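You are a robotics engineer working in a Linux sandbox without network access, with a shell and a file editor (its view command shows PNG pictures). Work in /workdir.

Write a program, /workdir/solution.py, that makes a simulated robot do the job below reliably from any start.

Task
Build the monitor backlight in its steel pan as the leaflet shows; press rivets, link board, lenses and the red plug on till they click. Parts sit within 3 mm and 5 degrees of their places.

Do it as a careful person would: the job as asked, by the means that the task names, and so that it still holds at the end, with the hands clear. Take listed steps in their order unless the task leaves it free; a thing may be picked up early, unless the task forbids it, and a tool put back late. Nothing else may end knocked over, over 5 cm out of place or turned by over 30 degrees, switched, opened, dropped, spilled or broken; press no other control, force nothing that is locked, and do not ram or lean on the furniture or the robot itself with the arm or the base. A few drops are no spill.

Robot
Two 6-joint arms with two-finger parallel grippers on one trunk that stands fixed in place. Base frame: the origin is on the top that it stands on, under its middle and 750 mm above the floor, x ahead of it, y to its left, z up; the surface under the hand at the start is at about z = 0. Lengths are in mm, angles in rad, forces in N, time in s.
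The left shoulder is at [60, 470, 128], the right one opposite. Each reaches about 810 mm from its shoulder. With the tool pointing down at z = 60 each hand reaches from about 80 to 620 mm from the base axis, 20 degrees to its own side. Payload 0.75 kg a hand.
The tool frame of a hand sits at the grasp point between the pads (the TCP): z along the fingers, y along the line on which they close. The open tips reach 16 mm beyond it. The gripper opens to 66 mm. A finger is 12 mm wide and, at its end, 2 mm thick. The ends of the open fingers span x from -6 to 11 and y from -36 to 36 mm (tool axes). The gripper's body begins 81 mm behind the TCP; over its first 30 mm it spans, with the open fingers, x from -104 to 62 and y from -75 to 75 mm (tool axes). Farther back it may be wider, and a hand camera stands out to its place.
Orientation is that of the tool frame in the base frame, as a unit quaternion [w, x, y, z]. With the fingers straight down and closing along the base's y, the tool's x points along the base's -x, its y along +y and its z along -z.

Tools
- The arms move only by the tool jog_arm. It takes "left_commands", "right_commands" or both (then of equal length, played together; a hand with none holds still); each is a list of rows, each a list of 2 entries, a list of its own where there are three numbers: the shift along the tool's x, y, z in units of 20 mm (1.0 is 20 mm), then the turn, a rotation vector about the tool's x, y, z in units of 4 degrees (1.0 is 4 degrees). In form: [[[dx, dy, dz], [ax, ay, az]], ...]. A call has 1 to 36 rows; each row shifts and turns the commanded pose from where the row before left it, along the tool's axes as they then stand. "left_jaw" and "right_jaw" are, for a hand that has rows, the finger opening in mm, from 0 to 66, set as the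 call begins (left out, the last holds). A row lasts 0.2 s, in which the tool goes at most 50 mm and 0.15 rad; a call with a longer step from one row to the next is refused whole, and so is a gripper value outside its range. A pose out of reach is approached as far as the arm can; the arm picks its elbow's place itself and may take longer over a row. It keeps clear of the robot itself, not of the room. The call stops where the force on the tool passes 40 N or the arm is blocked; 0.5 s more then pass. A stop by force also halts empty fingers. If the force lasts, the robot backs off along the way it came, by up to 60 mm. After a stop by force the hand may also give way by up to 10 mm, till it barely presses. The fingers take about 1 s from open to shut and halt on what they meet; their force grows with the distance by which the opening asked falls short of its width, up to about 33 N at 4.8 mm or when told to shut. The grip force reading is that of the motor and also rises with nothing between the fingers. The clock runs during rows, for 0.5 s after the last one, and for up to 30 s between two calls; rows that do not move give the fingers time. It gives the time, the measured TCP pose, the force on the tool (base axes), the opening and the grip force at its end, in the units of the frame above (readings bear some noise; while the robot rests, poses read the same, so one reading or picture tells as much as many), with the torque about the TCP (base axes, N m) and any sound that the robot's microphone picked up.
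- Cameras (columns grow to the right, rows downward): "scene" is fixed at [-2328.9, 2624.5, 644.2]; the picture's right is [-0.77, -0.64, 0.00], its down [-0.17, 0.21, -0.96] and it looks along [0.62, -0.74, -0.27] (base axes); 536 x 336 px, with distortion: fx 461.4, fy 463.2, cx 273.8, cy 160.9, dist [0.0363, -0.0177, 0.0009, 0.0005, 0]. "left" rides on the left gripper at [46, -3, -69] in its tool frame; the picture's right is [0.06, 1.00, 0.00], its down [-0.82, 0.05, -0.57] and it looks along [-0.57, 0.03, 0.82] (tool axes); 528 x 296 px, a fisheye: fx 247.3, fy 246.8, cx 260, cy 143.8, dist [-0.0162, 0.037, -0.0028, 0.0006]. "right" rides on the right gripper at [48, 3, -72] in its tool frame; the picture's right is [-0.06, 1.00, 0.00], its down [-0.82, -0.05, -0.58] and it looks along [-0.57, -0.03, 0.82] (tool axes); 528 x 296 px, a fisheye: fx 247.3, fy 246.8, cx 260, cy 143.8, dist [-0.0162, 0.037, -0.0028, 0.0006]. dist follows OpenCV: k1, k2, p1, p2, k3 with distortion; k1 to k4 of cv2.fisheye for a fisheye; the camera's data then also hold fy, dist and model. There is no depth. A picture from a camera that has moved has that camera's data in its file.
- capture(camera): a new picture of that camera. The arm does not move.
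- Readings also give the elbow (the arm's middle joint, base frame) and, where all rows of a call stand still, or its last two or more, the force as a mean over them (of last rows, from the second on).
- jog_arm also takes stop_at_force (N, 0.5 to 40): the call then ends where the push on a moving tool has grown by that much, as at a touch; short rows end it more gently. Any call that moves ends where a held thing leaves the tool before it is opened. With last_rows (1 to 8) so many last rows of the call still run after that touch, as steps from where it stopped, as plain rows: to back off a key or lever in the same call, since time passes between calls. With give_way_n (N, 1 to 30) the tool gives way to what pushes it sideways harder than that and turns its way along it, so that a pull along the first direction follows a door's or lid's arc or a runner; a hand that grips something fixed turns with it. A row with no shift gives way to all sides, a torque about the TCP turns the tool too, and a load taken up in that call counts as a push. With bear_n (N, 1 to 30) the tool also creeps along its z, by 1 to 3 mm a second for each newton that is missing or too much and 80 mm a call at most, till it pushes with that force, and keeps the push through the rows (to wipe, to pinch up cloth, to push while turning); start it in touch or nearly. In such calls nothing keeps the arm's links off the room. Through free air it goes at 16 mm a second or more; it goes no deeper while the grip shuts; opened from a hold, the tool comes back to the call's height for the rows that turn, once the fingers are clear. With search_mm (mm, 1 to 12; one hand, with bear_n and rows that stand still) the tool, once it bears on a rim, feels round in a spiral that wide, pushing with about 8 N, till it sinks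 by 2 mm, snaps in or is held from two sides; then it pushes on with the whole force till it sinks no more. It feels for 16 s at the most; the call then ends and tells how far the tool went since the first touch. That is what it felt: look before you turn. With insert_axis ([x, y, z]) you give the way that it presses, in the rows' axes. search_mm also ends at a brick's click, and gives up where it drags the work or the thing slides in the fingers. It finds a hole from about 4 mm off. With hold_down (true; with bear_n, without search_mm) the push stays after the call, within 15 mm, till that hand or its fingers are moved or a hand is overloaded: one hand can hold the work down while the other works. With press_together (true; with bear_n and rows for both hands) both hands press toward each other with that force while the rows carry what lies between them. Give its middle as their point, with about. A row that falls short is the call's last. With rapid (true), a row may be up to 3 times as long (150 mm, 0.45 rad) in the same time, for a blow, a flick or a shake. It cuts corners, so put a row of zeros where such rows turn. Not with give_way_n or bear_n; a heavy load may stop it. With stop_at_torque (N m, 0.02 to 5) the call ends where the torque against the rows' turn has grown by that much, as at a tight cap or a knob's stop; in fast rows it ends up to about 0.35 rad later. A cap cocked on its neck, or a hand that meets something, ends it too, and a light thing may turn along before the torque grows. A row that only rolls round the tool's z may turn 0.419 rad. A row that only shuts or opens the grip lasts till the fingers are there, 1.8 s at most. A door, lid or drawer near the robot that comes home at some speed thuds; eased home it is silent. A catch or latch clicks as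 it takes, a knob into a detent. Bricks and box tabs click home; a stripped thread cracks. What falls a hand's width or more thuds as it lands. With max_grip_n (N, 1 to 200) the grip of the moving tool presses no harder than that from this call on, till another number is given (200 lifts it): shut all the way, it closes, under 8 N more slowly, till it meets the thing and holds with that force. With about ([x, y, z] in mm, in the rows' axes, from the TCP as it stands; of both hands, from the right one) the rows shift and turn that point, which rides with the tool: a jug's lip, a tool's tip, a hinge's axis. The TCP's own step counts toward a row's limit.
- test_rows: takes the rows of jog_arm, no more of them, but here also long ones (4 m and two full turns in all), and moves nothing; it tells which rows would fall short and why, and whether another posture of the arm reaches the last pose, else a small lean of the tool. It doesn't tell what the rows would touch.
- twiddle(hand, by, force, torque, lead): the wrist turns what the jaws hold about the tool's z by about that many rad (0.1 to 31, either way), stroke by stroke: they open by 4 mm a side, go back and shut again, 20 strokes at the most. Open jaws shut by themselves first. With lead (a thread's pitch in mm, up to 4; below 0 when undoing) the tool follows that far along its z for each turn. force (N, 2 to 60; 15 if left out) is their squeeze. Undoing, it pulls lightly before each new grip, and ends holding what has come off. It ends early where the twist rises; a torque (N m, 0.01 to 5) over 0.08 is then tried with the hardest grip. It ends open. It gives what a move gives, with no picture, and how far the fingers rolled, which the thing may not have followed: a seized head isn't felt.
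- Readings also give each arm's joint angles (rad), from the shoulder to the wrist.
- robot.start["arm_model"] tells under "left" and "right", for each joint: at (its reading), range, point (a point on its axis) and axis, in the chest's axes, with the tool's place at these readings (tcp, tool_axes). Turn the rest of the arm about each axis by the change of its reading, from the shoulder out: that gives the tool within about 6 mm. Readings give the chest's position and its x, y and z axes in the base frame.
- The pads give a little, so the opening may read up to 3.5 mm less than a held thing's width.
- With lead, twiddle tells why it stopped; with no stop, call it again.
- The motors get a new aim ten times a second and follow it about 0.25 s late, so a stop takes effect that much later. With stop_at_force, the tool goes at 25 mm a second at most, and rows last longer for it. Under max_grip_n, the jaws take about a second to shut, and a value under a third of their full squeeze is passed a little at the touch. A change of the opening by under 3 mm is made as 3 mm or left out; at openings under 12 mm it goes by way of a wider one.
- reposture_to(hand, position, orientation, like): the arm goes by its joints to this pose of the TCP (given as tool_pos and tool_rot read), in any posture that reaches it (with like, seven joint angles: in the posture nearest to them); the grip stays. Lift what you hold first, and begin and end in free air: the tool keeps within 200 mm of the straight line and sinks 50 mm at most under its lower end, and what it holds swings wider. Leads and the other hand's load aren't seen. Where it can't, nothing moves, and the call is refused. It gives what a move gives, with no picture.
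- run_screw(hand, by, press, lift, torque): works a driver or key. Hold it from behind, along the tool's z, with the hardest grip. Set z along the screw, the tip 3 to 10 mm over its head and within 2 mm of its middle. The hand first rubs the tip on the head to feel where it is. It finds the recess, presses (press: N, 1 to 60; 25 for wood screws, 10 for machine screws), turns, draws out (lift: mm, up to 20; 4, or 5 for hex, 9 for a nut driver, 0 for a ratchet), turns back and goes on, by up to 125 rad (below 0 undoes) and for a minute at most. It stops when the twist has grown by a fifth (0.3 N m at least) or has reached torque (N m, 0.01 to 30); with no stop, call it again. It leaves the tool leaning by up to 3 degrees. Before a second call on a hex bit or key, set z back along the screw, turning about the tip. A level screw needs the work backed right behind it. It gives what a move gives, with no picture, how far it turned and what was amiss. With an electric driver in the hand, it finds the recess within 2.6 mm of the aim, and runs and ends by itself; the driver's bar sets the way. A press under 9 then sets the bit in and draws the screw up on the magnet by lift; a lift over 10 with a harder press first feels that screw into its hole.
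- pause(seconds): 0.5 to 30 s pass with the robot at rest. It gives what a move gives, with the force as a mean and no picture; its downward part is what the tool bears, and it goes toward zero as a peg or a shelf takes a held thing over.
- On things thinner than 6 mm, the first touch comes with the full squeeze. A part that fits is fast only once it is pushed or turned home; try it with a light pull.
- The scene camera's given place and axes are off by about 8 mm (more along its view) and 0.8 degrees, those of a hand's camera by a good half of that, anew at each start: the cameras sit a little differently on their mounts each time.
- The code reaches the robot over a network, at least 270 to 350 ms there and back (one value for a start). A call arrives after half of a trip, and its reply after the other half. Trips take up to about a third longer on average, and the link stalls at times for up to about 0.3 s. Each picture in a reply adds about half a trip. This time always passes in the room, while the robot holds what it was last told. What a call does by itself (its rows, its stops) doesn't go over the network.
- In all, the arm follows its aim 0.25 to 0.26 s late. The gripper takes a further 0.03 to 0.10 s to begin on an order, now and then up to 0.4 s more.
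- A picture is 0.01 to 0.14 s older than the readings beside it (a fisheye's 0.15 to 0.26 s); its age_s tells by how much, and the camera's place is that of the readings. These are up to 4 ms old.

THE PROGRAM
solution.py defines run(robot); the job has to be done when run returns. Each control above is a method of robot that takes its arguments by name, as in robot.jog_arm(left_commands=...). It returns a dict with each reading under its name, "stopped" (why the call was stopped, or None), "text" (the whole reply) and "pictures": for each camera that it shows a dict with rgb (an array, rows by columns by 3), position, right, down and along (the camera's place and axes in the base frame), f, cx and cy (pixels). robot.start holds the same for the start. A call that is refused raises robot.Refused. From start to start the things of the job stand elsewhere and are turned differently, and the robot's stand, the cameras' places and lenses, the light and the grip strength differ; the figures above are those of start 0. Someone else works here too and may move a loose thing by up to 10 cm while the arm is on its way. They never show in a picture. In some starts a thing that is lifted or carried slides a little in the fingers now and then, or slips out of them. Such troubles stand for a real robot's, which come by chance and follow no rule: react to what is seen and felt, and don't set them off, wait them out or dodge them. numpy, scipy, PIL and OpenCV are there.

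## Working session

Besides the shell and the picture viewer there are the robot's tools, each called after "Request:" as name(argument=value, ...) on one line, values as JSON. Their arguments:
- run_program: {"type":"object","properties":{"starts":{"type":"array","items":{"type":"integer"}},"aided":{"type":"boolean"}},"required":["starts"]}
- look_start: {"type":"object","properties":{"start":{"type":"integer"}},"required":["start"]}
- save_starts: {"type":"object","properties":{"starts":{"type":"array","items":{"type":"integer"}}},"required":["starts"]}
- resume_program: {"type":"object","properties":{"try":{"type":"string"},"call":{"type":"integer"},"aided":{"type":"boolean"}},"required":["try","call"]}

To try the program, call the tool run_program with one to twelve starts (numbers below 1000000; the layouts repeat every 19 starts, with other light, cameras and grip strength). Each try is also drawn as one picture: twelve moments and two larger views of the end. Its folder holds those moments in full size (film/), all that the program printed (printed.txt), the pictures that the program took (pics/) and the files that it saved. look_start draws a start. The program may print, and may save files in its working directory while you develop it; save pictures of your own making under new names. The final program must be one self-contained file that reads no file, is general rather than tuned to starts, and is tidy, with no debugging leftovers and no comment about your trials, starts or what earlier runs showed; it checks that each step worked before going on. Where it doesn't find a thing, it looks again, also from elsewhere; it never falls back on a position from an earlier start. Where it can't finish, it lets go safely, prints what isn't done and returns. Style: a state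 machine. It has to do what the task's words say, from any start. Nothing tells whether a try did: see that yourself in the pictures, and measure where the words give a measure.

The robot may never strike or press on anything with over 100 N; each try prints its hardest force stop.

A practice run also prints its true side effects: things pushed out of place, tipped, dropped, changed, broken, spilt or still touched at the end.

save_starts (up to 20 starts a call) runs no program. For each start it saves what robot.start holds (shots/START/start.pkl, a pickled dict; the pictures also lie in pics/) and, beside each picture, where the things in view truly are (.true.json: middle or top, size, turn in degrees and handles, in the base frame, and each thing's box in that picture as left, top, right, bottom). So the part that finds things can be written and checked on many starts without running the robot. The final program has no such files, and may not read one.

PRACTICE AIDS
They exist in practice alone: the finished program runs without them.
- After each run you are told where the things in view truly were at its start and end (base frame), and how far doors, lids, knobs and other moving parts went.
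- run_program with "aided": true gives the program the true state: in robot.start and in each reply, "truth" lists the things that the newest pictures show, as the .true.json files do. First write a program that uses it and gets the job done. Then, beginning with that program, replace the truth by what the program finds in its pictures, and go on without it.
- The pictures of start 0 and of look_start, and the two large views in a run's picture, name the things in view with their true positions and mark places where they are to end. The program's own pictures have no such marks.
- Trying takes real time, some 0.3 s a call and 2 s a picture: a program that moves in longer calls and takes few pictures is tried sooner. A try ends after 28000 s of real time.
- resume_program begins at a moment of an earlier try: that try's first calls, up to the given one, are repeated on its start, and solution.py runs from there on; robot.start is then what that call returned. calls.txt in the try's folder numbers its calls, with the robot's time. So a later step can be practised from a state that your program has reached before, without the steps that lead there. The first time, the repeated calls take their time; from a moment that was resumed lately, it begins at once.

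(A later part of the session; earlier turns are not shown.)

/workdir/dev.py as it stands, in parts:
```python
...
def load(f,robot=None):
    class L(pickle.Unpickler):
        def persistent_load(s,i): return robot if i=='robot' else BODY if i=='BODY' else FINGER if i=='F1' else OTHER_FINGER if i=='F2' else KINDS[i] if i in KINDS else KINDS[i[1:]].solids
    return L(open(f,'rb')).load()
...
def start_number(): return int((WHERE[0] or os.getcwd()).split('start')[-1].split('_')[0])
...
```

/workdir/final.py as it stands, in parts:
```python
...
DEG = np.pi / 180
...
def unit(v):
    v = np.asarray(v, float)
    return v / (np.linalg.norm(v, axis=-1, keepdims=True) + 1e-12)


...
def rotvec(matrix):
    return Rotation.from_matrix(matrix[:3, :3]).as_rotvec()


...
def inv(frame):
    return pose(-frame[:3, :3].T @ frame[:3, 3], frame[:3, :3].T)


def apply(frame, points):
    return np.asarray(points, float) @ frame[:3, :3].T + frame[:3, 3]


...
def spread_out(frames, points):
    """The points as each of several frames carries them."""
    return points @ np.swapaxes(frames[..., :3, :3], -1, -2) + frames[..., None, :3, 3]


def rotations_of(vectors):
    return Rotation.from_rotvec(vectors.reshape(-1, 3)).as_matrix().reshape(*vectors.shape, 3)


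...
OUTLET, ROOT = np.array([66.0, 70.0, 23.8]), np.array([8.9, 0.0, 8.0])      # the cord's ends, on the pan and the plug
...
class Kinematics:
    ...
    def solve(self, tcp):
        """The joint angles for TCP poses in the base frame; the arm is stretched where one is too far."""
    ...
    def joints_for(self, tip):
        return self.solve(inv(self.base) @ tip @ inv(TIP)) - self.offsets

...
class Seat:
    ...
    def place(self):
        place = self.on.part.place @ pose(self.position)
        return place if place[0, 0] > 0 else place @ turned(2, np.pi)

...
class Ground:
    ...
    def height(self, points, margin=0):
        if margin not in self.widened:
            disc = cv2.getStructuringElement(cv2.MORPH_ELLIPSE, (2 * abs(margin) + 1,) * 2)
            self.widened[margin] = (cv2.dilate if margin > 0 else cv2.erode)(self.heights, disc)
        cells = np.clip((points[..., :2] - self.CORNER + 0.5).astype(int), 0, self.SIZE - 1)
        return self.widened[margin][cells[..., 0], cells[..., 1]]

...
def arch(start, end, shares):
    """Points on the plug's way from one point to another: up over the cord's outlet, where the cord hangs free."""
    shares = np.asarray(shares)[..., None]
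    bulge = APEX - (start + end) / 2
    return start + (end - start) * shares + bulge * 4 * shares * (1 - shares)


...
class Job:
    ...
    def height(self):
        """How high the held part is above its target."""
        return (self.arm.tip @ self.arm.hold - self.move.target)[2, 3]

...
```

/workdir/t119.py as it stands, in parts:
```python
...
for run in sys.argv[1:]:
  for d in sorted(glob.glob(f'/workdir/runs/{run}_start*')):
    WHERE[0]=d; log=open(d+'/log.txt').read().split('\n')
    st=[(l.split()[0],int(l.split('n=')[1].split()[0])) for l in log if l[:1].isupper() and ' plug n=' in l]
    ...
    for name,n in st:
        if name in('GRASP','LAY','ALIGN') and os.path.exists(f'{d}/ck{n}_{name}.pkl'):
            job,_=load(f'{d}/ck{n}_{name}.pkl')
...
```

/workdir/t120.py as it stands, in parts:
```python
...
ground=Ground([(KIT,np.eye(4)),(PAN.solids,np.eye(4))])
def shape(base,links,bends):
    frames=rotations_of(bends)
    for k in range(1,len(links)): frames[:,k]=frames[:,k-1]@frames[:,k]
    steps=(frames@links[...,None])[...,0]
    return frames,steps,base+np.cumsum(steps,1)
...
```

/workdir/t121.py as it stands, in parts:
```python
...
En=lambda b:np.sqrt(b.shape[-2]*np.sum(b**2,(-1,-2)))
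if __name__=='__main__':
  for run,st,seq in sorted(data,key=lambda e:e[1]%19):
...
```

View /workdir/v/a.png

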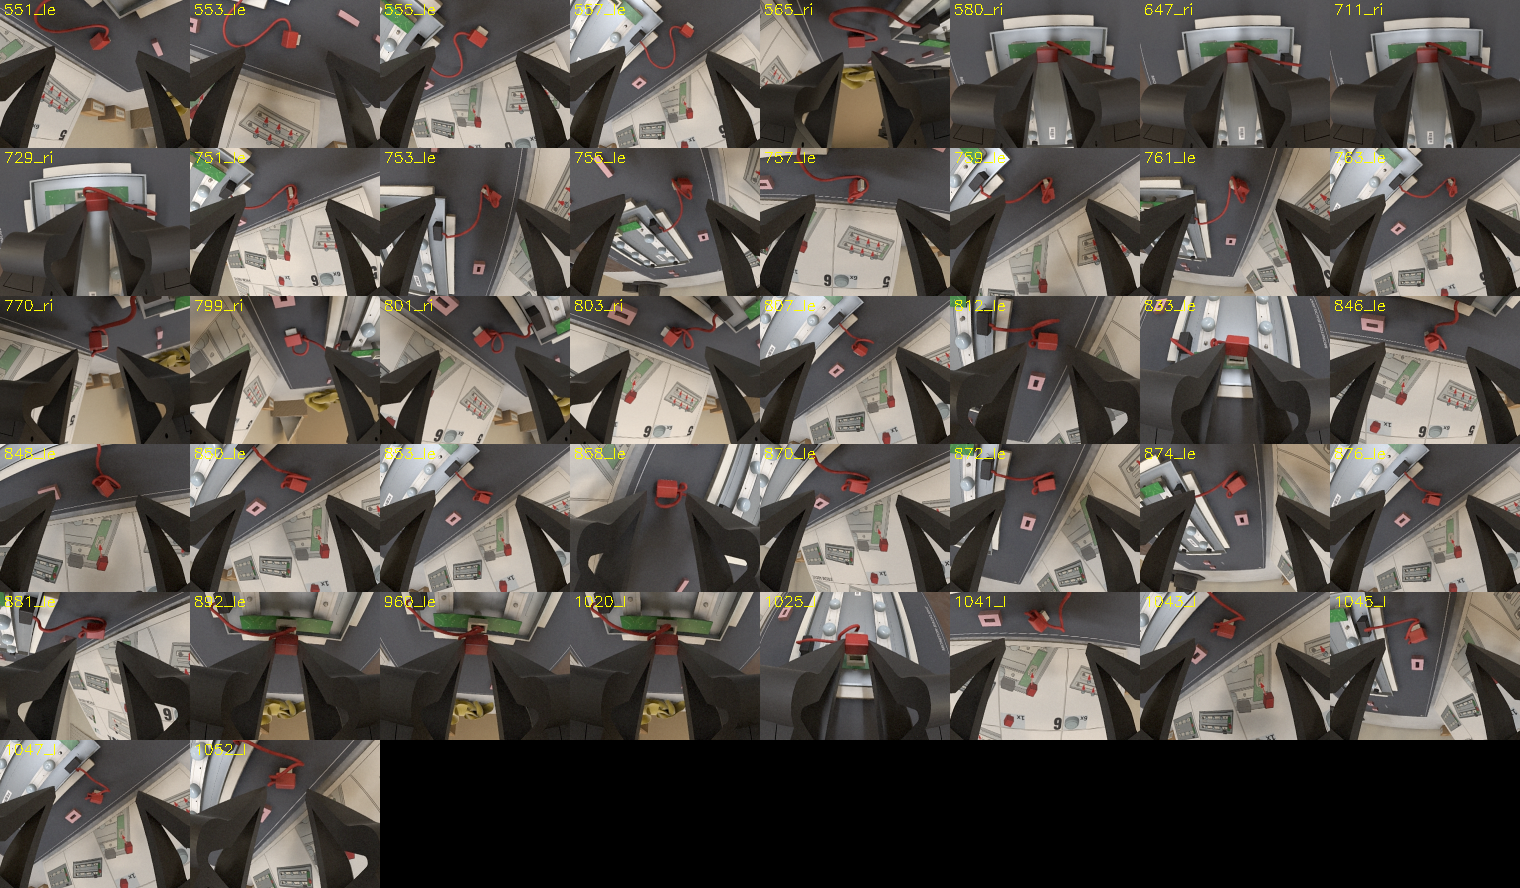

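```bash
cd /workdir; python3 - <<'EOF'
import cv2,glob,numpy as np
ims=[]
for n in (555,565,580,647,729,833,892,1025):
    im=cv2.imread(glob.glob(f'runs/036_start59101/pics/{n}_*.png')[0])[25:175,165:355]; im=cv2.resize((255*(im/255.)**.7).astype(np.uint8),None,fx=2,fy=2,interpolation=cv2.INTER_CUBIC); cv2.putText(im,str(n),(3,14),0,.5,(0,255,255)); ims.append(im)
cv2.imwrite('v/a.png',np.vstack([np.hstack(ims[:4]),np.hstack(ims[4:])]))
EOF
ls runs/036_start59101/pics | grep png | cut -d_ -f1 | sort -n | awk '$1>495 && $1<560' | tr '\n' ' '
```

```text
497 510 513 515 517 522 551 553 555 557 
```

View /workdir/v/a.png

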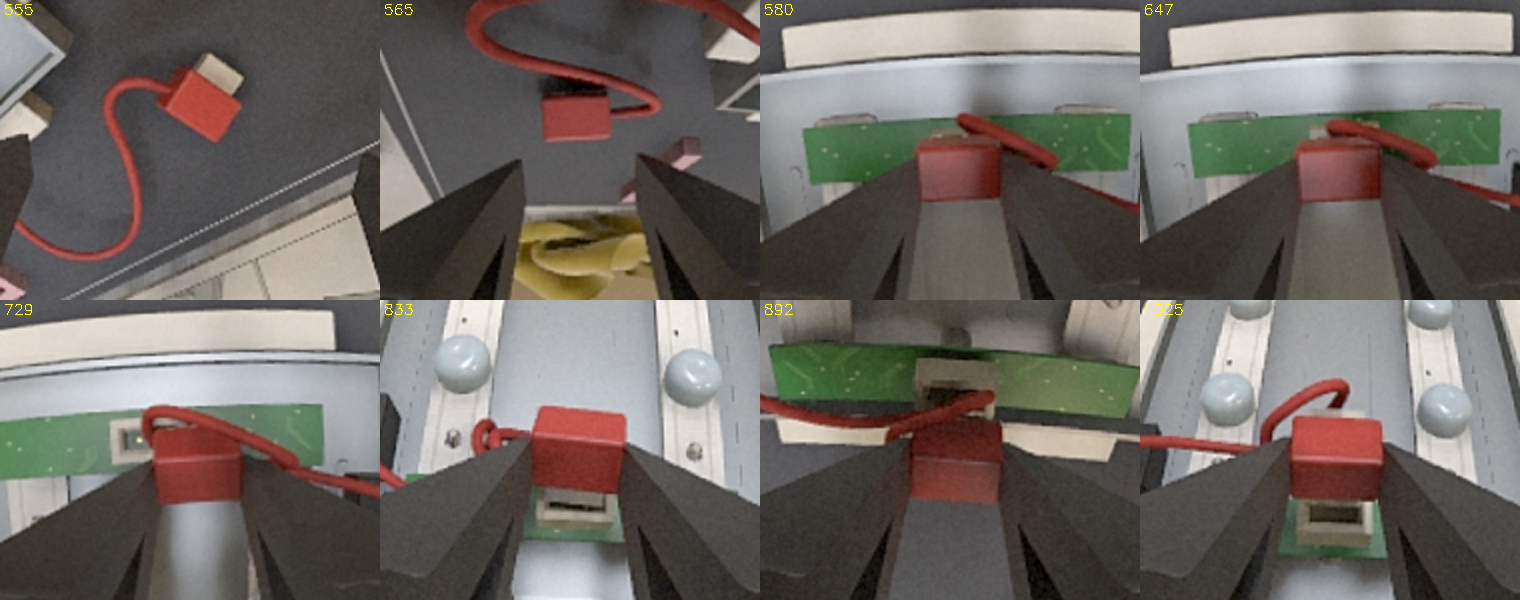

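```bash
cd /workdir; cat > t123.py <<'EOF'
from t121 import *
def spin(arm,q):
    s=arm.sign; return Rotation.from_euler('ZY',[s*q[0],q[1]+q[2]])*Rotation.from_euler('XYX',[s*q[3],q[4],s*q[5]])
def near(r,R):
    n=Rotation.from_matrix(R).as_quat(); return Rotation.from_quat(n*np.sign(n@r.as_quat()))
ang=lambda r:2*np.arccos(np.clip(r.as_quat()[3],-1,1))
def lifted(base,links,first,end,r):
    """bends for this end pose reached by the lifted turn r, straight from rest"""
    q=r.as_quat(); turns=(unit(q[:3])*ang(r))[None]; bends=np.zeros((1,*links.shape)); count=len(links); p0=base+links.sum(0); goal=spread_out(end[None],ROOT[None])[:,0]
    for share in np.minimum(np.arange(1,61)/30,1):
        frames,steps,nodes=shape(base,links,bends)
        axes=np.swapaxes(frames,-1,-2); levers=(nodes[:,:,None]-(nodes-steps)[:,None])*np.tri(count)[...,None]
        slopes=np.cross(axes[:,None],levers[...,None,:]).reshape(1,count,-1,3)
        sunk=(ground.height(nodes,-2)+1.5-nodes[...,2])[:,2:-1]
        twist=rotations_of(share*turns)@np.swapaxes(frames[:,-1],-1,-2)
        rows=np.concatenate([.6*np.swapaxes(slopes[:,-1],1,2),8*axes.reshape(1,-1,3).swapaxes(1,2),.15*slopes[:,2:-1,:,2]*(sunk>-.5)[...,None]],1)
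        misses=np.c_[.6*(arch(p0,goal,share)-nodes[:,-1]),8*Rotation.from_matrix(twist).as_rotvec(),.15*np.maximum(sunk,0)]
        pull=np.swapaxes(rows,1,2)@misses[...,None]-bends.reshape(1,-1,1)
        bends+=np.linalg.solve(np.swapaxes(rows,1,2)@rows+2*np.eye(3*count),pull).reshape(bends.shape)
    return En(bends)[0],nodes[0]
if __name__=='__main__':
  out=[]
  for run in ('034','035'):
   for d in sorted(glob.glob(f'/workdir/runs/{run}_start*')):
    WHERE[0]=d; log=open(d+'/log.txt').read().split('\n')
    st=[(l.split()[0],int(l.split('n=')[1].split()[0])) for l in log if l[:1].isupper() and ' plug n=' in l]; first=None; txt=[]
    for name,n in st:
        if name in('GRASP','LAY','ALIGN'):
            job,_=load(f'{d}/ck{n}_{name}.pkl')
            if name=='GRASP':
                if first is None: first,pts=job.part.place,job.cord.points; links=np.diff(pts[::-2],axis=0); r=Rotation.identity()
                r=near(r,job.part.place[:3,:3]@first[:3,:3].T)
            else:
                m,a=job.move,job.arm; r=spin(a,a.joints_for(m.target@m.grasp))*spin(a,a.joints_for(m.pick)).inv()*r
                E=[lifted(pts[-1],links,first,m.target,x)[0] for x in (r,Rotation.from_quat(-r.as_quat()))]
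                txt.append(f"{name[0]}{a.side[0]} phi{ang(r)/DEG:.0f} E{E[0]:.1f}/{E[1]:.1f}")
            if name=='ALIGN': break
    i=max(k for k,l in enumerate(log) if l.startswith('GRASP plug')); out.append((start_number()%19,run,'; '.join(txt),'taps',sum('tap' in l for l in log[i:]),'aligns',sum(l.startswith('ALIGN') for l in log[i:])))
  for o in sorted(out): print(*o)
EOF
python3 t123.py
```

```text
0 034 Ll phi37 E1.5/5.9; Ll phi61 E3.0/6.0; Al phi152 E3.0/4.2 taps 1 aligns 1
0 035 Ll phi38 E1.6/5.9; Ll phi76 E4.8/6.2; Al phi147 E3.3/3.8 taps 1 aligns 1
1 035 Al phi144 E6.2/6.4 taps 2 aligns 1
2 034 Ll phi70 E2.8/5.7; Al phi126 E4.8/5.1 taps 1 aligns 1
3 034 Ll phi59 E5.8/9.1; Ll phi106 E2.3/6.0; Ll phi153 E8.0/6.4; Ar phi102 E4.1/6.8 taps 1 aligns 1
4 035 Al phi135 E6.1/6.0 taps 1 aligns 1
5 034 Ar phi138 E4.2/5.2 taps 1 aligns 1
6 035 Al phi109 E4.4/5.0 taps 5 aligns 1
7 034 Ar phi132 E4.5/6.5 taps 1 aligns 1
8 035 Al phi114 E5.5/5.8 taps 1 aligns 1
9 034 Al phi101 E6.9/5.6 taps 1 aligns 1
10 035 Al phi108 E5.3/5.9 taps 3 aligns 1
11 034 Ll phi94 E2.7/5.7; Ar phi252 E8.1/4.9 taps 8 aligns 2
11 035 Ll phi95 E2.8/5.7; Ar phi112 E4.9/8.5 taps 2 aligns 1
12 034 Ll phi195 E5.7/8.4; Al phi265 E5.4/5.7 taps 1 aligns 1
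12 035 Ll phi195 E5.6/8.7; Al phi261 E5.5/5.7 taps 2 aligns 1
13 035 Al phi99 E3.3/6.0 taps 1 aligns 1
14 034 Ll phi63 E5.8/8.9; Al phi224 E7.1/5.6 taps 2 aligns 1
15 035 Ar phi127 E3.4/7.3 taps 1 aligns 1
16 034 Ar phi180 E4.4/5.1 taps 10 aligns 8
16 035 Ar phi179 E4.4/5.1 taps 1 aligns 1
17 034 Ll phi129 E5.3/6.7; Al phi139 E2.5/6.0 taps 2 aligns 1
18 034 Ll phi47 E4.6/7.2; Al phi154 E6.7/6.0 taps 2 aligns 1
18 035 Ll phi47 E4.1/7.0; Al phi150 E6.5/5.0 taps 2 aligns 1
```

```bash
cd /workdir; cat > t124.py <<'EOF'
from t123 import *
def natural(base,links,goal):
    bends=np.zeros((len(goal),*links.shape)); count=len(links); p0=base+links.sum(0)
    for share in np.minimum(np.arange(1,41)/20,1):
        frames,steps,nodes=shape(base,links,bends)
        axes=np.swapaxes(frames,-1,-2); levers=(nodes[:,:,None]-(nodes-steps)[:,None])*np.tri(count)[...,None]
        slopes=np.cross(axes[:,None],levers[...,None,:]).reshape(len(goal),count,-1,3)
        sunk=(ground.height(nodes,-2)+1.5-nodes[...,2])[:,2:-1]
        rows=np.concatenate([.3*np.swapaxes(slopes[:,-1],1,2),.1*slopes[:,2:-1,:,2]*(sunk>-.5)[...,None]],1)
        misses=np.c_[.3*(arch(p0,goal,share)-nodes[:,-1]),.1*np.maximum(sunk,0)]
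        pull=np.swapaxes(rows,1,2)@misses[...,None]-bends.reshape(len(goal),-1,1)
        bends+=np.linalg.solve(np.swapaxes(rows,1,2)@rows+2*np.eye(3*count),pull).reshape(bends.shape)
    r=Rotation.identity(len(goal))
    for k in range(count): r=r*Rotation.from_rotvec(bends[:,k])
    return r,En(bends)
out=[]
for run in ('034','035'):
   for d in sorted(glob.glob(f'/workdir/runs/{run}_start*')):
    WHERE[0]=d; log=open(d+'/log.txt').read().split('\n')
    st=[(l.split()[0],int(l.split('n=')[1].split()[0])) for l in log if l[:1].isupper() and ' plug n=' in l]; first=None; txt=[]; laid=None
    for name,n in st:
        if name in('GRASP','LAY','ALIGN'):
            job,_=load(f'{d}/ck{n}_{name}.pkl')
            if name=='GRASP':
                if first is None: first,pts=job.part.place,job.cord.points; links=np.diff(pts[::-2],axis=0); r=Rotation.identity()
                r=near(r,job.part.place[:3,:3]@first[:3,:3].T)
                if laid is not None: txt[-1]+=f' ->{(rotvec(inv(laid)@job.part.place)/DEG).round().astype(int)}'; laid=None
            else:
                m,a=job.move,job.arm; r=spin(a,a.joints_for(m.target@m.grasp))*spin(a,a.joints_for(m.pick)).inv()*r
                nat,E=natural(pts[-1],links,apply(m.target,ROOT)[None]); x=r*nat[0].inv(); laid=m.target
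                txt.append(f"{name[0]}{a.side[0]} phi{ang(r)/DEG:.0f} rel{ang(x)/DEG:.0f} {(unit(x.as_quat()[:3])@m.target[:3,:3]*ang(x)/DEG).round().astype(int)} E{E[0]:.1f}")
            if name=='ALIGN': break
    i=max(k for k,l in enumerate(log) if l.startswith('GRASP plug')); out.append((start_number()%19,run,'; '.join(txt),'taps',sum('tap' in l for l in log[i:])))
for o in sorted(out): print(' '.join(' '.join(map(str,o)).split()))
EOF
python3 t124.py
```

```text
0 034 Ll phi37 rel52 [ 47 -21 -9] E0.6 ->[ 2 -4 1]; Ll phi61 rel46 [ 28 15 -33] E2.7 ->[ 3 -2 180]; Al phi152 rel116 [-85 67 40] E1.4 taps 1
0 035 Ll phi38 rel55 [ 49 -23 -9] E0.6 ->[ 2 -6 0]; Ll phi76 rel158 [ 3 158 8] E4.3 ->[36 5 -2]; Al phi147 rel141 [-137 32 -6] E1.4 taps 1
1 035 Al phi144 rel176 [ 64 47 -157] E2.2 taps 2
2 034 Ll phi70 rel77 [ 58 -31 -40] E1.3 ->[13 -2 0]; Al phi126 rel152 [-149 24 -16] E3.5 taps 1
3 034 Ll phi59 rel145 [ -20 -103 100] E2.0 ->[-17 38 1]; Ll phi106 rel58 [-13 13 55] E2.0 ->[-28 9 -2]; Ll phi153 rel222 [ 120 -118 -145] E3.1 ->[-9 3 3]; Ar phi102 rel107 [-40 -68 -72] E1.1 taps 1
4 035 Al phi135 rel162 [ 58 46 -144] E1.9 taps 1
5 034 Ar phi138 rel88 [ 53 37 -60] E3.2 taps 1
6 035 Al phi109 rel235 [ 76 219 41] E3.6 taps 5
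7 034 Ar phi132 rel47 [ 5 -46 2] E3.8 taps 1
8 035 Al phi114 rel139 [ 31 71 -116] E1.7 taps 1
9 034 Al phi101 rel205 [199 45 -23] E4.6 taps 1
10 035 Al phi108 rel128 [ 14 78 -100] E1.7 taps 3
11 034 Ll phi94 rel98 [ 57 -27 -75] E1.4 ->[ 30 -12 3]; Ar phi252 rel265 [ 25 -264 -14] E2.4 taps 8
11 035 Ll phi95 rel101 [ 56 -29 -79] E1.4 ->[ 26 -12 4]; Ar phi112 rel95 [-7 95 5] E2.4 taps 2
12 034 Ll phi195 rel192 [-176 -32 -70] E2.6 ->[28 7 -8]; Al phi265 rel219 [ -28 -177 -125] E3.8 taps 1
12 035 Ll phi195 rel192 [-175 -37 -69] E2.7 ->[ 25 2 -11]; Al phi261 rel218 [ -22 -179 -123] E3.7 taps 2
13 035 Al phi99 rel92 [ 1 82 -41] E1.5 taps 1
14 034 Ll phi63 rel147 [-34 -91 111] E2.0 ->[ -7 36 -24]; Al phi224 rel210 [ 71 87 -177] E1.1 taps 2
15 035 Ar phi127 rel62 [-58 -9 21] E2.9 taps 1
16 034 Ar phi180 rel71 [-46 12 -53] E3.1 taps 10
16 035 Ar phi179 rel69 [-41 17 -52] E3.2 taps 1
17 034 Ll phi129 rel145 [138 -45 1] E3.4 ->[ 6 -3 0]; Al phi139 rel115 [-53 100 -20] E1.0 taps 2
18 034 Ll phi47 rel60 [-29 -28 44] E1.8 ->[1 0 0]; Al phi154 rel221 [207 30 -74] E3.9 taps 2
18 035 Ll phi47 rel57 [-26 -29 41] E1.7 ->[ 2 -2 0]; Al phi150 rel217 [204 24 -69] E3.8 taps 2
```

```bash
cd /workdir && cmp solution.py bak/final_036.py && echo same && wc -l src/*.py && cat src/h_plan.py
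```

```text
same
   106 src/a_math.py
   377 src/b_vision.py
   107 src/c_shapes.py
   102 src/d_arm.py
   194 src/e_move.py
   104 src/f_cell.py
   199 src/g_parts.py
   283 src/h_plan.py
   309 src/i_find.py
   239 src/j_work.py
   386 src/k_job.py
  2406 total
from g_parts import *
# ---------------------------------------------------------------- planning grasps and ways

TRAVEL = 58.0           # the fingertips' height between places
WALL = -575.0           # how far to the right the upper arm may swing
APEX = OUTLET + (19, 0, 85)     # the highest point on the plug's way
CORD_ROOM = peg(70, 85, 75, 0, 60, "any")       # where the cord may stand up; higher, once the plug is in the pan
REGRASP = 4.0           # the cost of putting a part down on the way
SPOTS = [(-120, y) for y in range(-250, 131, 50)] + [(x, y) for x in (-60, 0, 60, 110) for y in (-165, -210, -280)]
PLUG_SPOTS = [(x, y) for x in range(-20, 131, 25) for y in range(-50, 181, 22) if norm((x, y) - OUTLET[:2]) < 125]


class Ground:
    """The height of things as seen from above, in cells of a millimetre, also widened by some margins."""
    CORNER, SIZE = np.array([-420, -660]), np.array([800, 1320])

    def __init__(self, things=(), under=None):
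        self.heights = np.zeros(self.SIZE, np.float32) if under is None else under.heights.copy()
        self.widened = {}
        for solids, place in things:
            for solid in solids:
                self.add(solid, place)

    def add(self, solid, place):
        corners = apply(place, solid.points)[:, :2] - self.CORNER
        low, high = (np.clip(v, 0, self.SIZE).astype(int) for v in (corners.min(0), corners.max(0) + 2))
        xs, ys = (np.arange(low[k], high[k]) + self.CORNER[k] for k in (0, 1))
        top, bottom = np.full((len(xs), len(ys)), np.inf), -np.inf
        for plane in solid.planes:
            normal = place[:3, :3] @ plane[:3]
            level = normal @ place[:3, 3] - plane[3] - normal[0] * xs[:, None] - normal[1] * ys
            if normal[2] > -1e-4:
                top = np.minimum(top, level / max(normal[2], 1e-4))
            else:
                bottom = np.maximum(bottom, level / normal[2])
        patch = self.heights[low[0]:high[0], low[1]:high[1]]
        patch[:] = np.maximum(patch, np.where(top >= bottom, top, 0))

    def height(self, points, margin=0):
        if margin not in self.widened:
            disc = cv2.getStructuringElement(cv2.MORPH_ELLIPSE, (2 * abs(margin) + 1,) * 2)
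            self.widened[margin] = (cv2.dilate if margin > 0 else cv2.erode)(self.heights, disc)
        cells = np.clip((points[..., :2] - self.CORNER + 0.5).astype(int), 0, self.SIZE - 1)
        return self.widened[margin][cells[..., 0], cells[..., 1]]

    def gap(self, points, margin):
        """How high the lowest of the points is above what lies within the margin of it."""
        return (points[..., 2] - self.height(points, margin)).min(-1)


def surroundings(arms):
    """Room that is not the hands': the leaflet and cartons behind the kit, the wall, and the robot's stand."""
    leaflet = Solid([(x, y, z) for x, z in ((168, 0), (380, 0), (380, 292)) for y in (-216, 236)], "white")
    things = [([leaflet, box((255, 380), (-660, 660), (0, 90), "any"), box((-420, 380), (-660, -620), (0, 900), "any"),
                box((-130, 150), (345, 660), (0, 85), "any")], np.eye(4))]
    for arm in arms:
        x, y, _ = arm.shoulder
        things.append(([box((x - 105, x + 105), (y - 105, y + 105), (0, 50), "any"),
                        box((x - 70, x + 70), (y - 70, y + 70), (0, 175), "any"),
                        box((-100, 90), (-470, 470), (0, 30), "any"), box((-60, 45), (-70, 70), (0, 900), "any")],
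                       arm.base))
    return things


def raised(tips, height=TRAVEL):
    return shifted(tips, np.maximum(height - tips[..., 2, 3], 12)[..., None] * EZ)


def strain(arm, tips):
    """How awkward these poses are for the arm; infinite where it cannot take them."""
    q = arm.joints_for(tips)
    corner = apply(arm.base, arm.shoulder + 300 * np.sin(q[..., 1, None]) * about(2, arm.sign * q[..., 0])[..., 0])
    cost = (3 * np.maximum(0.95 - q[..., 2], 0) + 3 * np.maximum(0.6 - q[..., 4], 0)
            + 3 * np.maximum(q[..., 4] - 1.95, 0) + 0.12 * q[..., 3] ** 2 + 0.04 * q[..., 5] ** 2
            + 0.03 * np.maximum(WALL + 20 - corner[..., 1], 0))
    return np.where(np.all((q > JOINT_LOW) & (q < JOINT_HIGH), -1) & (corner[..., 1] > WALL), cost, np.inf)


def rate_hand(arm, ground, tips, rolled=False):
    """The cost of coming straight down to each of these poses, leaving aside what the fingers meet."""
    costs = np.full(tips.shape[:-2], np.inf)
    lean = np.arctan2(tips[..., 2, 0], -tips[..., 2, 2])
    able = (lean < STEEPEST) & (lean > FLATTEST) & (np.abs(tips[..., 2, 1]) < (0.6 if rolled else 0.3))
    some = tips[able]
    above = raised(some)
    cost = np.maximum(strain(arm, some), strain(arm, above)) + 0.7 * lean[able] ** 2 + 20 * some[:, 2, 1] ** 2
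    cost[np.abs(arm.joints_for(some) - arm.joints_for(above)).max(-1, initial=0) > 0.6] = np.inf
    near = np.isfinite(cost)
    gap = ground.gap(spread_out(some[near], BODY_POINTS), 8)
    cost[near] += np.where(gap > 3, 0.06 * np.maximum(18 - gap, 0), np.inf)
    costs[able] = cost
    return costs


def finger_gap(ground, tips, openings, margin):
    return ground.gap(spread_out(tips, FINGER_POINTS + FINGER_WAYS * openings[..., None, None]), margin)


def has_room(arm, ground, tip):
    """Whether the hand, with its fingers as they are, can take this pose."""
    return bool(np.isfinite(strain(arm, tip[None])[0]) and ground.gap(apply(tip, BODY_POINTS), 3) > 0
                and finger_gap(ground, tip, np.array(arm.opening + 1), 0) > -1)


def crowding(gaps, picking):
    """The cost of fingers that have these gaps under them; to pick a part up they may, at need, be stopped short."""
    return np.where(gaps > 0.3, 0, np.where(gaps > (-12 if picking else 0), REGRASP - 0.6 * gaps, np.inf))


def arch(start, end, shares):
    """Points on the plug's way from one point to another: up over the cord's outlet, where the cord hangs free."""
    shares = np.asarray(shares)[..., None]
    bulge = APEX - (start + end) / 2
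    return start + (end - start) * shares + bulge * 4 * shares * (1 - shares)


class CordNearby(Ground):
    """The heights of the cord around another part."""

    def snags(self, tips, shut, wide):
        return sum(0.1 * np.clip(-finger_gap(self, tips, opening, 2), 0, 12) for opening in (shut + 2, wide))


class Cord:
    """The cord's points from the plug to the pan. It is soft, but springs back to its curls."""

    def __init__(self, points):
        self.points = points

    @property
    def over_pan(self):
        return bool(np.all(np.abs(self.points[:, :2]) < (52, 110), 1).any())

    def snags(self, tips, shut, wide):
        """The cost of fingers that come along their own axis and hit the cord, or get into a loop of it."""
        points = np.linspace(self.points[1:-9], self.points[2:-8], 2, endpoint=False, axis=1).reshape(-1, 3)
        x, y, z = np.moveaxis((points - tips[:, None, :3, 3]) @ tips[:, :3, :3], -1, 0)
        shut, wide, y = shut[:, None] / 2, wide[:, None] / 2, np.abs(y)
        between = (x[:, 1:] * x[:, :-1] < 0) & ((y < wide + 1 - 0.2 * z) & (z < -1))[:, 1:]
        inside = np.min([-z, 4.95 - 0.196 * z - x, 4.95 - 0.356 * z + x, y - shut, wide + 1.6 - 0.445 * z - y], 0)
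        return 3.0 * (between.sum(1) % 2) + np.sqrt(np.clip(inside.max(1) + 1.5, 0, 9))

    def carried(self, start, ends, ground):
        """The cord after the plug has been carried to each of these poses, and how much more it is bent (rad).

        It is taken for a chain whose joints bend as little as they can.
        """
        links = np.diff(self.points[::-2], axis=0)
        turns = Rotation.from_matrix(ends[:, :3, :3] @ start[:3, :3].T).as_rotvec()
        bends, count = np.zeros((len(ends), *links.shape)), len(links)
        for share in np.minimum(np.arange(1, 25) / 16, 1):
            frames = rotations_of(bends)
            for k in range(1, count):
                frames[:, k] = frames[:, k - 1] @ frames[:, k]
            steps = (frames @ links[..., None])[..., 0]
            nodes = self.points[-1] + np.cumsum(steps, 1)
            axes = np.swapaxes(frames, -1, -2)
            levers = (nodes[:, :, None] - (nodes - steps)[:, None]) * np.tri(count)[..., None]
            slopes = np.cross(axes[:, None], levers[..., None, :]).reshape(len(ends), count, -1, 3)
            sunk = (ground.height(nodes, -2) + 1.5 - nodes[..., 2])[:, 2:-1]
            twist = rotations_of(share * turns) @ np.swapaxes(frames[:, -1], -1, -2)
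            rows = np.concatenate([0.3 * np.swapaxes(slopes[:, -1], 1, 2),
                                   4 * axes.reshape(len(ends), -1, 3).swapaxes(1, 2),
                                   0.1 * slopes[:, 2:-1, :, 2] * (sunk > -0.5)[..., None]], 1)
            misses = np.c_[0.3 * (arch(self.points[0], spread_out(ends, ROOT[None])[:, 0], share) - nodes[:, -1]),
                           4 * Rotation.from_matrix(twist).as_rotvec(), 0.1 * np.maximum(sunk, 0)]
            pull = np.swapaxes(rows, 1, 2) @ misses[..., None] - bends.reshape(len(ends), -1, 1)
            bends += np.linalg.solve(np.swapaxes(rows, 1, 2) @ rows + 2 * np.eye(3 * count), pull).reshape(bends.shape)
        points = np.linspace(nodes - steps, nodes, 2, endpoint=False, axis=2).reshape(len(ends), -1, 3)
        cords = [Cord(each[::-1]) for each in np.concatenate([points, nodes[:, -1:]], 1)]
        return cords, np.sqrt(count * np.sum(bends ** 2, (1, 2)))


class Options:
    """For each grasp of a part that lies in a given way: its cost to one arm, and the best pose of the fingers."""

    def __init__(self, arm, kind, place, ground, fingers_too=True, own=None, cord=None):
        tips = kind.equals(place)[:, None] @ kind.grasps
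        costs = rate_hand(arm, ground, tips, rolled=kind is PLUG)
        openings = np.broadcast_to(kind.widths + 7, costs.shape).copy()
        able = np.isfinite(costs)
        if fingers_too and able.any():
            some, shut, cost = tips[able], openings[able] - 7, costs[able]
            cost += crowding(finger_gap(ground, some, shut, 1), own)
            tried = []
            for spare, price in ((13, 0.0), (9, 0.15), (6, 0.4)):
                tried.append(price + crowding(finger_gap(own or ground, some, shut + spare, 1), own)
                             + 0.6 * (finger_gap(ground, some, shut + spare, 3) < 0.3)
                             + (cord.snags(some, shut, shut + spare) if cord else 0))
            costs[able], openings[able] = cost + np.min(tried, 0), shut + np.array([13, 9, 6])[np.argmin(tried, 0)]
        best = costs.argmin(0), np.arange(len(kind.grasps))
        self.costs, self.tips, self.openings = costs[best], tips[best], openings[best]
        q = arm.joints_for(self.tips).T
        self.winds = (q[0] - q[5] - q[3] * np.cos(q[4])) * (kind is PLUG)


def winding(starts, ends):
    """The cost to each arm of turning the plug from one place to the next, which winds its cord round the fingers."""
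    turn = np.abs([start.winds - end.winds for start, end in zip(starts, ends)])
    return 0.3 * turn + 2 * np.maximum(turn - 3.6, 0)


class Move:
    """One carry: which arm takes the part how, and where it leaves it."""

    def __init__(self, arm, part, grasp, start, end, final, cost):
        self.arm, self.part, self.final, self.cost = arm, part, final, cost
        self.grasp, self.width = part.kind.grasps[grasp], part.kind.widths[grasp]
        self.pick, self.opening, self.release = start.tips[grasp], start.openings[grasp], end.openings[grasp]
        self.target = end.tips[grasp] @ inv(self.grasp)


def spare_places(kind, ground):
    """Ways to lay a part down on free spots of the board."""
    places = []
    for spot in PLUG_SPOTS if kind is PLUG else SPOTS:
        for rest in kind.rests[:2] if kind is PLUG else kind.rests:
            upright = not kind.turns and abs(rest[2, 2]) > 0.9
            for turn in [0] if upright else np.arange(12) * np.pi / 6:
                place = pose((*spot, BOARD_TOP), about(2, turn)) @ rest
                if ground.height(apply(place, kind.points), 13).max() < BOARD_TOP + 0.5:
                    places.append(place)
    return places


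def plan_move(arms, part, seat, ground, cord=None, direct=True, stops=True):
    """The first carry on the cheapest way to the seat, with stops on the board where one grasp will not do."""
    kind, own = part.kind, Ground([part.thing], ground)
    starts = [Options(arm, kind, part.place, ground, own=own, cord=cord) for arm in arms]
    ends = [Options(arm, kind, seat, ground) for arm in arms]
    first = np.array([start.costs for start in starts]) + kind.costs
    for side, tip in part.shunned:
        for row, arm, start in zip(first, arms, starts):
            row += (arm.side == side) * 2.0 * (np.abs(start.tips[:, :3, :3] - tip[:3, :3]).max((1, 2)) < 0.4)
    last = np.array([end.costs for end in ends])
    total = first + last + winding(starts, ends) + (0 if direct else np.inf)
    a, g = np.unravel_index(total.argmin(), total.shape)
    move = Move(arms[a], part, g, starts[a], ends[a], True, total[a, g])
    places = spare_places(kind, ground) if stops and move.cost > REGRASP + 1 else []
    if places:
        far = np.array([0.002 * norm(place[:3, 3] - part.middle)
                        + sum(1.2 * (norm(rotvec(inv(old) @ place)) < 0.7) + 0.4 * (norm((old - place)[:3, 3]) < 20)
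                              for old in part.laid) for place in places])
        cords = [None] * len(places)
        if kind is PLUG:
            cords, bends = cord.carried(part.place, np.array(places), ground)
            far += 0.5 * bends + [3 * each.over_pan for each in cords]
        halts = [[Options(arm, kind, place, ground, kind is PLUG, cord=each) for arm in arms]
                 for place, each in zip(places, cords)]
        costs = np.array([[option.costs for option in halt] for halt in halts])
        onward = (costs + kind.costs + last + [winding(halt, ends) for halt in halts]).min((1, 2))
        for _ in range(2):
            arriving = (costs + onward[:, None, None] + REGRASP + 2 * (kind is PLUG)).min(0)
            onward = np.minimum(onward, (costs + kind.costs + arriving).min((1, 2)))
        total = first + costs + [winding(starts, halt) for halt in halts] + (onward + far)[:, None, None] + REGRASP
        s, a, g = np.unravel_index(total.argmin(), total.shape)
        if total[s, a, g] < move.cost:
            move = Move(arms[a], part, g, starts[a], halts[s][a], False, total[s, a, g])
    return move if np.isfinite(move.cost) else None


class Search:
    """Where a seat is likeliest to be, given the taps that missed it.

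    A held part may have pitched between the pads, so its foot is least sure across the line on which they close.
    """
    STEP = 0.2

    def __init__(self, kind, tip, width):
        xs = np.arange(-5, 5.01, self.STEP)
        self.offsets, self.capture, self.odds = np.stack(np.meshgrid(xs, xs), -1), kind.capture, 0
        pitched = 0.085 * (kind.core[2] - kind.points[:, 2].min()) * unit(np.cross(tip[:3, 1], EZ))[:2]
        for share, scale in ((1, width), (0.06, 2 * width)):
            weight = np.linalg.inv(0.5 ** 2 * np.eye(2) + np.outer(pitched, pitched)) / scale ** 2
            self.odds += share * np.exp(-0.5 * np.sum(self.offsets @ weight * self.offsets, -1))

    def best(self):
        hits = cv2.GaussianBlur(self.odds, (0, 0), np.hypot(0.5 * self.capture, 0.4) / self.STEP)
        return self.offsets[np.unravel_index(hits.argmax(), hits.shape)]

    def missed(self, offsets):
        for offset in offsets:
            self.odds *= 1 - 0.7 / (1 + (np.linalg.norm(self.offsets - offset, axis=-1) / self.capture) ** 6)
```

```bash
cd /workdir && cat src/g_parts.py
```

```text
from f_cell import *
# ---------------------------------------------------------------- the parts and how they can be held

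STEEPEST, FLATTEST = 57 * DEG, -68 * DEG        # how far the hand can lean before it meets the table


def finger_points(depths=(0, 2, 4.5, 7.5, 11, 15, 20, 26, 33, 40)):
    """Points on both shut fingers, and the way in which each moves as they open."""
    one = np.array([(x, y, -d) for d in depths for y in (0.1 * d, 1.6 + 0.445 * d)
                    for x in np.linspace(-4.95 - 0.356 * d, 4.95 + 0.196 * d, 4)])
    points = np.r_[one, one * [1, -1, 1]]
    return points, np.repeat([0.5 * EY, -0.5 * EY], len(one), 0)


def body_points():
    """Points on the rest of the hand and the wrist, from between the fingers' ends."""
    rows = [(26, -60, 55), (-35, -66, 55), (20, -88, 78), (-40, -88, 78), (50, -83, 11), (61, -95, 11),
            (-107, -112, 35), (-118, -130, 35), (-80, -155, 35), (20, -115, 78), (-40, -115, 78)]
    rows += [(x, z, 50) for x in (-45, 45) for z in (-170, -240)]
    return np.array([(x, y, z) for x, z, half in rows for y in np.linspace(-half, half, 2 + half // 13)], float)


(FINGER_POINTS, FINGER_WAYS), BODY_POINTS = finger_points(), body_points()
BODY = [Solid(BODY_POINTS, "finger", False)]


class Kind:
    """A kind of part.

    turns: the turns about its z that leave it looking the same (0 for any);
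    rests: the turns about its x at which it lies still on a table;
    capture: by how much it may miss its seat and still slide in.
    Heights above its seat: at entry it is just clear of it; below caught it has found the way in;
    at engaged it stays till it is pushed; below firm it can be let go and pressed from above.
    forces: those with which it is pushed home, one after the other.
    """

    def __init__(self, name, solids, count, turns, rests, capture=0.0, heights=(0, 0, 0, 0), forces=()):
        self.name, self.solids, self.count, self.turns, self.capture = name, solids, count, turns, capture
        (self.entry, self.caught, self.engaged, self.firm), self.forces = heights, forces
        edges = [ends for s in solids for ends in s.points[s.edges[s.sharp, :2]]]
        self.points = np.vstack([np.linspace(a, b, 2 + int(norm(b - a) / 3)) for a, b in edges]
                                + [s.points for s in solids])
        self.points = self.points[np.unique(self.points.round(1), axis=0, return_index=True)[1]]
        self.middle = (self.points.min(0) + self.points.max(0)) / 2
        self.core, self.reach = solids[0].centre, np.linalg.norm(self.points - self.middle, axis=1).max()
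        self.rests = [self.lying(about(0, angle * DEG)) for angle in rests]
        self.grasps, self.widths, self.costs = np.zeros((0, 4, 4)), np.zeros(0), np.zeros(0)

    def lying(self, rotation):
        """Its pose with this rotation, its middle over the origin and its lowest point at height 0."""
        middle = rotation @ self.middle
        return pose((-middle[0], -middle[1], -(self.points @ rotation[2]).min()), rotation)

    def allow(self, frame, width, face, leans, cost=0.0, deepest=4.0, avoid=(), floors=None):
        """Adds grasps that close along the frame's y, on two faces of this size that lie width apart.

        Each goes as deep as the table and the part itself let it.
        """
        patch = apply(frame, [(x * face[0], 0, z * face[1]) for x in np.linspace(-0.5, 0.5, 13)
                              for z in np.linspace(-0.5, 0.5, 15)])
        fingers_open = FINGER_POINTS + FINGER_WAYS * (width + 2.5)
        for lean in leans:
            rotation = frame[:3, :3] @ pointing(0, lean * DEG)
            under = [rest for rest in (self.rests if floors is None else floors) if rest[2, :3] @ rotation[:, 2] < -0.6]
            options = []
            for side in np.arange(-4, 4.1, 1.0):
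                for depth in np.arange(deepest, -5, -0.5):
                    tip = pose(patch.mean(0) + rotation @ (side, 0, depth), rotation)
                    points = apply(tip, fingers_open)
                    if (all(apply(rest, points)[:, 2].min() > 1.2 for rest in under)
                            and all(solid.distance(points).min() > 0.9 for solid in self.solids + list(avoid))):
                        x, _, z = apply(inv(tip), patch).T
                        covered = np.mean((z < -0.7) & (x < 4.2 - 0.196 * z) & (x > -4.2 + 0.356 * z))
                        options.append((0.15 / (covered + 0.01) + 0.03 * abs(side), len(options), tip))
                        break
            if options and min(options)[0] < 1.6:
                self.grasps = np.r_[self.grasps, [min(options)[2]]]
                self.widths, self.costs = np.r_[self.widths, width], np.r_[self.costs, cost + min(options)[0]]

    def way_out(self, tip):
        """The way by which the fingers come and go: from above, or along themselves where they may be under a cord."""
        return -tip[:3, 2] / max(-tip[2, 2], 0.7) if self is PLUG else EZ

    def equals(self, place):
        """The poses that look the same as this one; of a round part that lies, those with a level y."""
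        if self.turns:
            return place @ turned(2, np.arange(self.turns) * 2 * np.pi / self.turns)
        level = np.arctan2(place[2, 1], place[2, 0])
        return place @ turned(2, level + np.arange(24) * np.pi / 12)


PAN = Kind("pan", pan_shape(), 1, 1, ())
BAR = Kind("light bar", bar_shape(), 2, 1, (0,), 0.8, (6.3, 3.1, 0.0, 2.0), (11,))
RIVET = Kind("rivet", rivet_shape(), 2, 0, (90, 180), 0.7, (7.0, 5.0, 3.7, 2.0), (11, 17, 23))
LINK = Kind("link board", link_shape(), 1, 2, (0, 63.4, 105), 1.0, (5.6, 3.4, 1.1, 2.4), (16, 23))
LENS = Kind("lens", lens_shape(), 6, 0, (0, 90, 180), 1.6, (3.1, 2.8, 1.2, 2.4), (16, 23))
PLUG = Kind("plug", plug_shape(), 1, 1, (90, -90, 180), 0.9, (6.8, 5.3, 3.8, 3.8), (16, 23, 30))
CORD_ROOT = Solid([ROOT + (x, 1.3 * np.cos(t), 1.3 * np.sin(t))
                   for x in (0, 7) for t in np.arange(8) * np.pi / 4], "red")


def list_grasps():
    every, upper, steep = range(-180, 180, 10), range(-90, 91, 10), range(-40, 41, 10)
    sideways, endways = about(2, np.pi / 2), about(0, np.pi / 2)
    for turn in (sideways, sideways.T):
        for y, cost in ((18.0, 0.0), (-37.0, 0.2)):
            BAR.allow(pose((0, y, 1.5), turn), 18.4, (8, 3), range(-20, 21, 10), cost, 2.8, floors=[])
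            BAR.allow(pose((0, y, 1.5), turn), 18.4, (8, 3), [0], 1.5, 0.9, floors=[])
    for kind, width, middle, height in ((RIVET, 11.6, 4.5, 8.4), (LENS, 16.8, 3.65, 6.7)):
        kind.allow(pose(middle * EZ), width, (0, height), every,
                   floors=[np.eye(4)] + [rest @ turned(2, a) for rest in kind.rests for a in (np.pi / 2, -np.pi / 2)])
        for turn in (sideways @ endways, sideways @ endways.T):
            for side in (-3.5, 0, 3.5):
                kind.allow(pose(kind.middle + side * turn[:, 0], turn), np.ptp(kind.points[:, 2]), (3, 3), [0],
                           1.0 + 0.2 * abs(side), 3.0, floors=[])
    LINK.allow(pose(5.85 * EZ), 10.8, (18, 7.7), steep)
    LINK.allow(pose(5.85 * EZ, sideways), 18.2, (10.6, 7.7), upper, 0.3,
               floors=[rest @ turned(2, a) for rest in LINK.rests for a in (0, np.pi)])
    for turn in (np.eye(3), about(2, np.pi)):
        floors = [np.eye(4)] + PLUG.rests
        PLUG.allow(pose(PLUG.core, turn), 11.8, (17.8, 12.7), steep, avoid=[CORD_ROOT], floors=floors[:1])
        PLUG.allow(pose(PLUG.core, turn @ sideways), 17.8, (11, 12.7), every, avoid=[CORD_ROOT], floors=floors)
    for turn in (endways, endways.T):
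        PLUG.allow(pose(PLUG.middle, turn), 19.5, (12, 4), range(-180, 180, 20), 1.0, avoid=[CORD_ROOT])


list_grasps()


class Part:
    def __init__(self, kind, place, seated=False):
        self.kind, self.place, self.seated = kind, place, seated
        self.home = False           # it has clicked
        self.shunned = []           # (hand, pose of the fingers) of the grasps that went wrong
        self.laid = []              # the poses in which it has been laid down

    @property
    def middle(self):
        return apply(self.place, self.kind.middle)

    @property
    def thing(self):
        return self.kind.solids, self.place

    @property
    def in_pan(self):
        return bool(np.all(np.abs(apply(self.place, self.kind.points)[:, :2]) < (68, 115), 1).any())


class Seat:
    """Where a part belongs, on the part in another seat."""

    def __init__(self, kind, on, position, part=None):
        self.kind, self.on, self.position, self.part = kind, on, position, part
        self.tried = False          # a part has been brought here

    @property
    def place(self):
        place = self.on.part.place @ pose(self.position)
        return place if place[0, 0] > 0 else place @ turned(2, np.pi)

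    @property
    def drawn(self):
        """Its pose if all that bears it sat exactly as drawn."""
        return self.on.drawn @ pose(self.position) if self.on else self.part.place

    @property
    def astray(self):
        """How far along x it is from where it is drawn."""
        return (self.place - self.drawn)[0, 3]

    def like(self, place):
        """The seat's pose, turned about its z to be as near to this pose as the part's shape allows."""
        between = self.place[:3, :3].T @ place[:3, :3]
        turn = np.arctan2(between[1, 0] - between[0, 1], between[0, 0] + between[1, 1])
        return self.place @ turned(2, turn - wrap(turn, 2 * np.pi / self.kind.turns) if self.kind.turns else turn)

    def holds(self, place):
        """Whether a part with this pose is in the seat, pressed home or not."""
        off = inv(self.like(place)) @ place
        corners = apply(off, self.kind.points) - self.kind.points
        return bool(np.linalg.norm(corners[:, :2], axis=1).max() < (4.5 if self.kind is PLUG else 2.6)
                    and corners[:, 2].min() > -2.6 and corners[:, 2].max() < self.kind.firm + 0.7)


def swung(place, shift):
    """A bar's pose after it has swung on its pin till its rivet hole has shifted by so much."""
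    pin = pose((0, PIN_Y, 0))
    return place @ pin @ turned(2, shift / (PIN_Y - BOSS_Y)) @ inv(pin)


def list_seats(pan):
    """The seats in the leaflet's order; of the lenses, those that are hardest to reach come first."""
    jig = Seat(PAN, None, (0, 0, 0), pan)
    bars = [Seat(BAR, jig, (x, 0, BAR_LEVEL)) for x in (RIB_X, -RIB_X)]
    link = Seat(LINK, jig, (0, BLADE_Y, 25))
    return (bars + [Seat(RIVET, bar, (0, BOSS_Y, 3)) for bar in bars] + [link]
            + [Seat(LENS, bar, (0, y, 3)) for y in LED_YS for bar in bars] + [Seat(PLUG, link, (0, 0, 9.8))])
```

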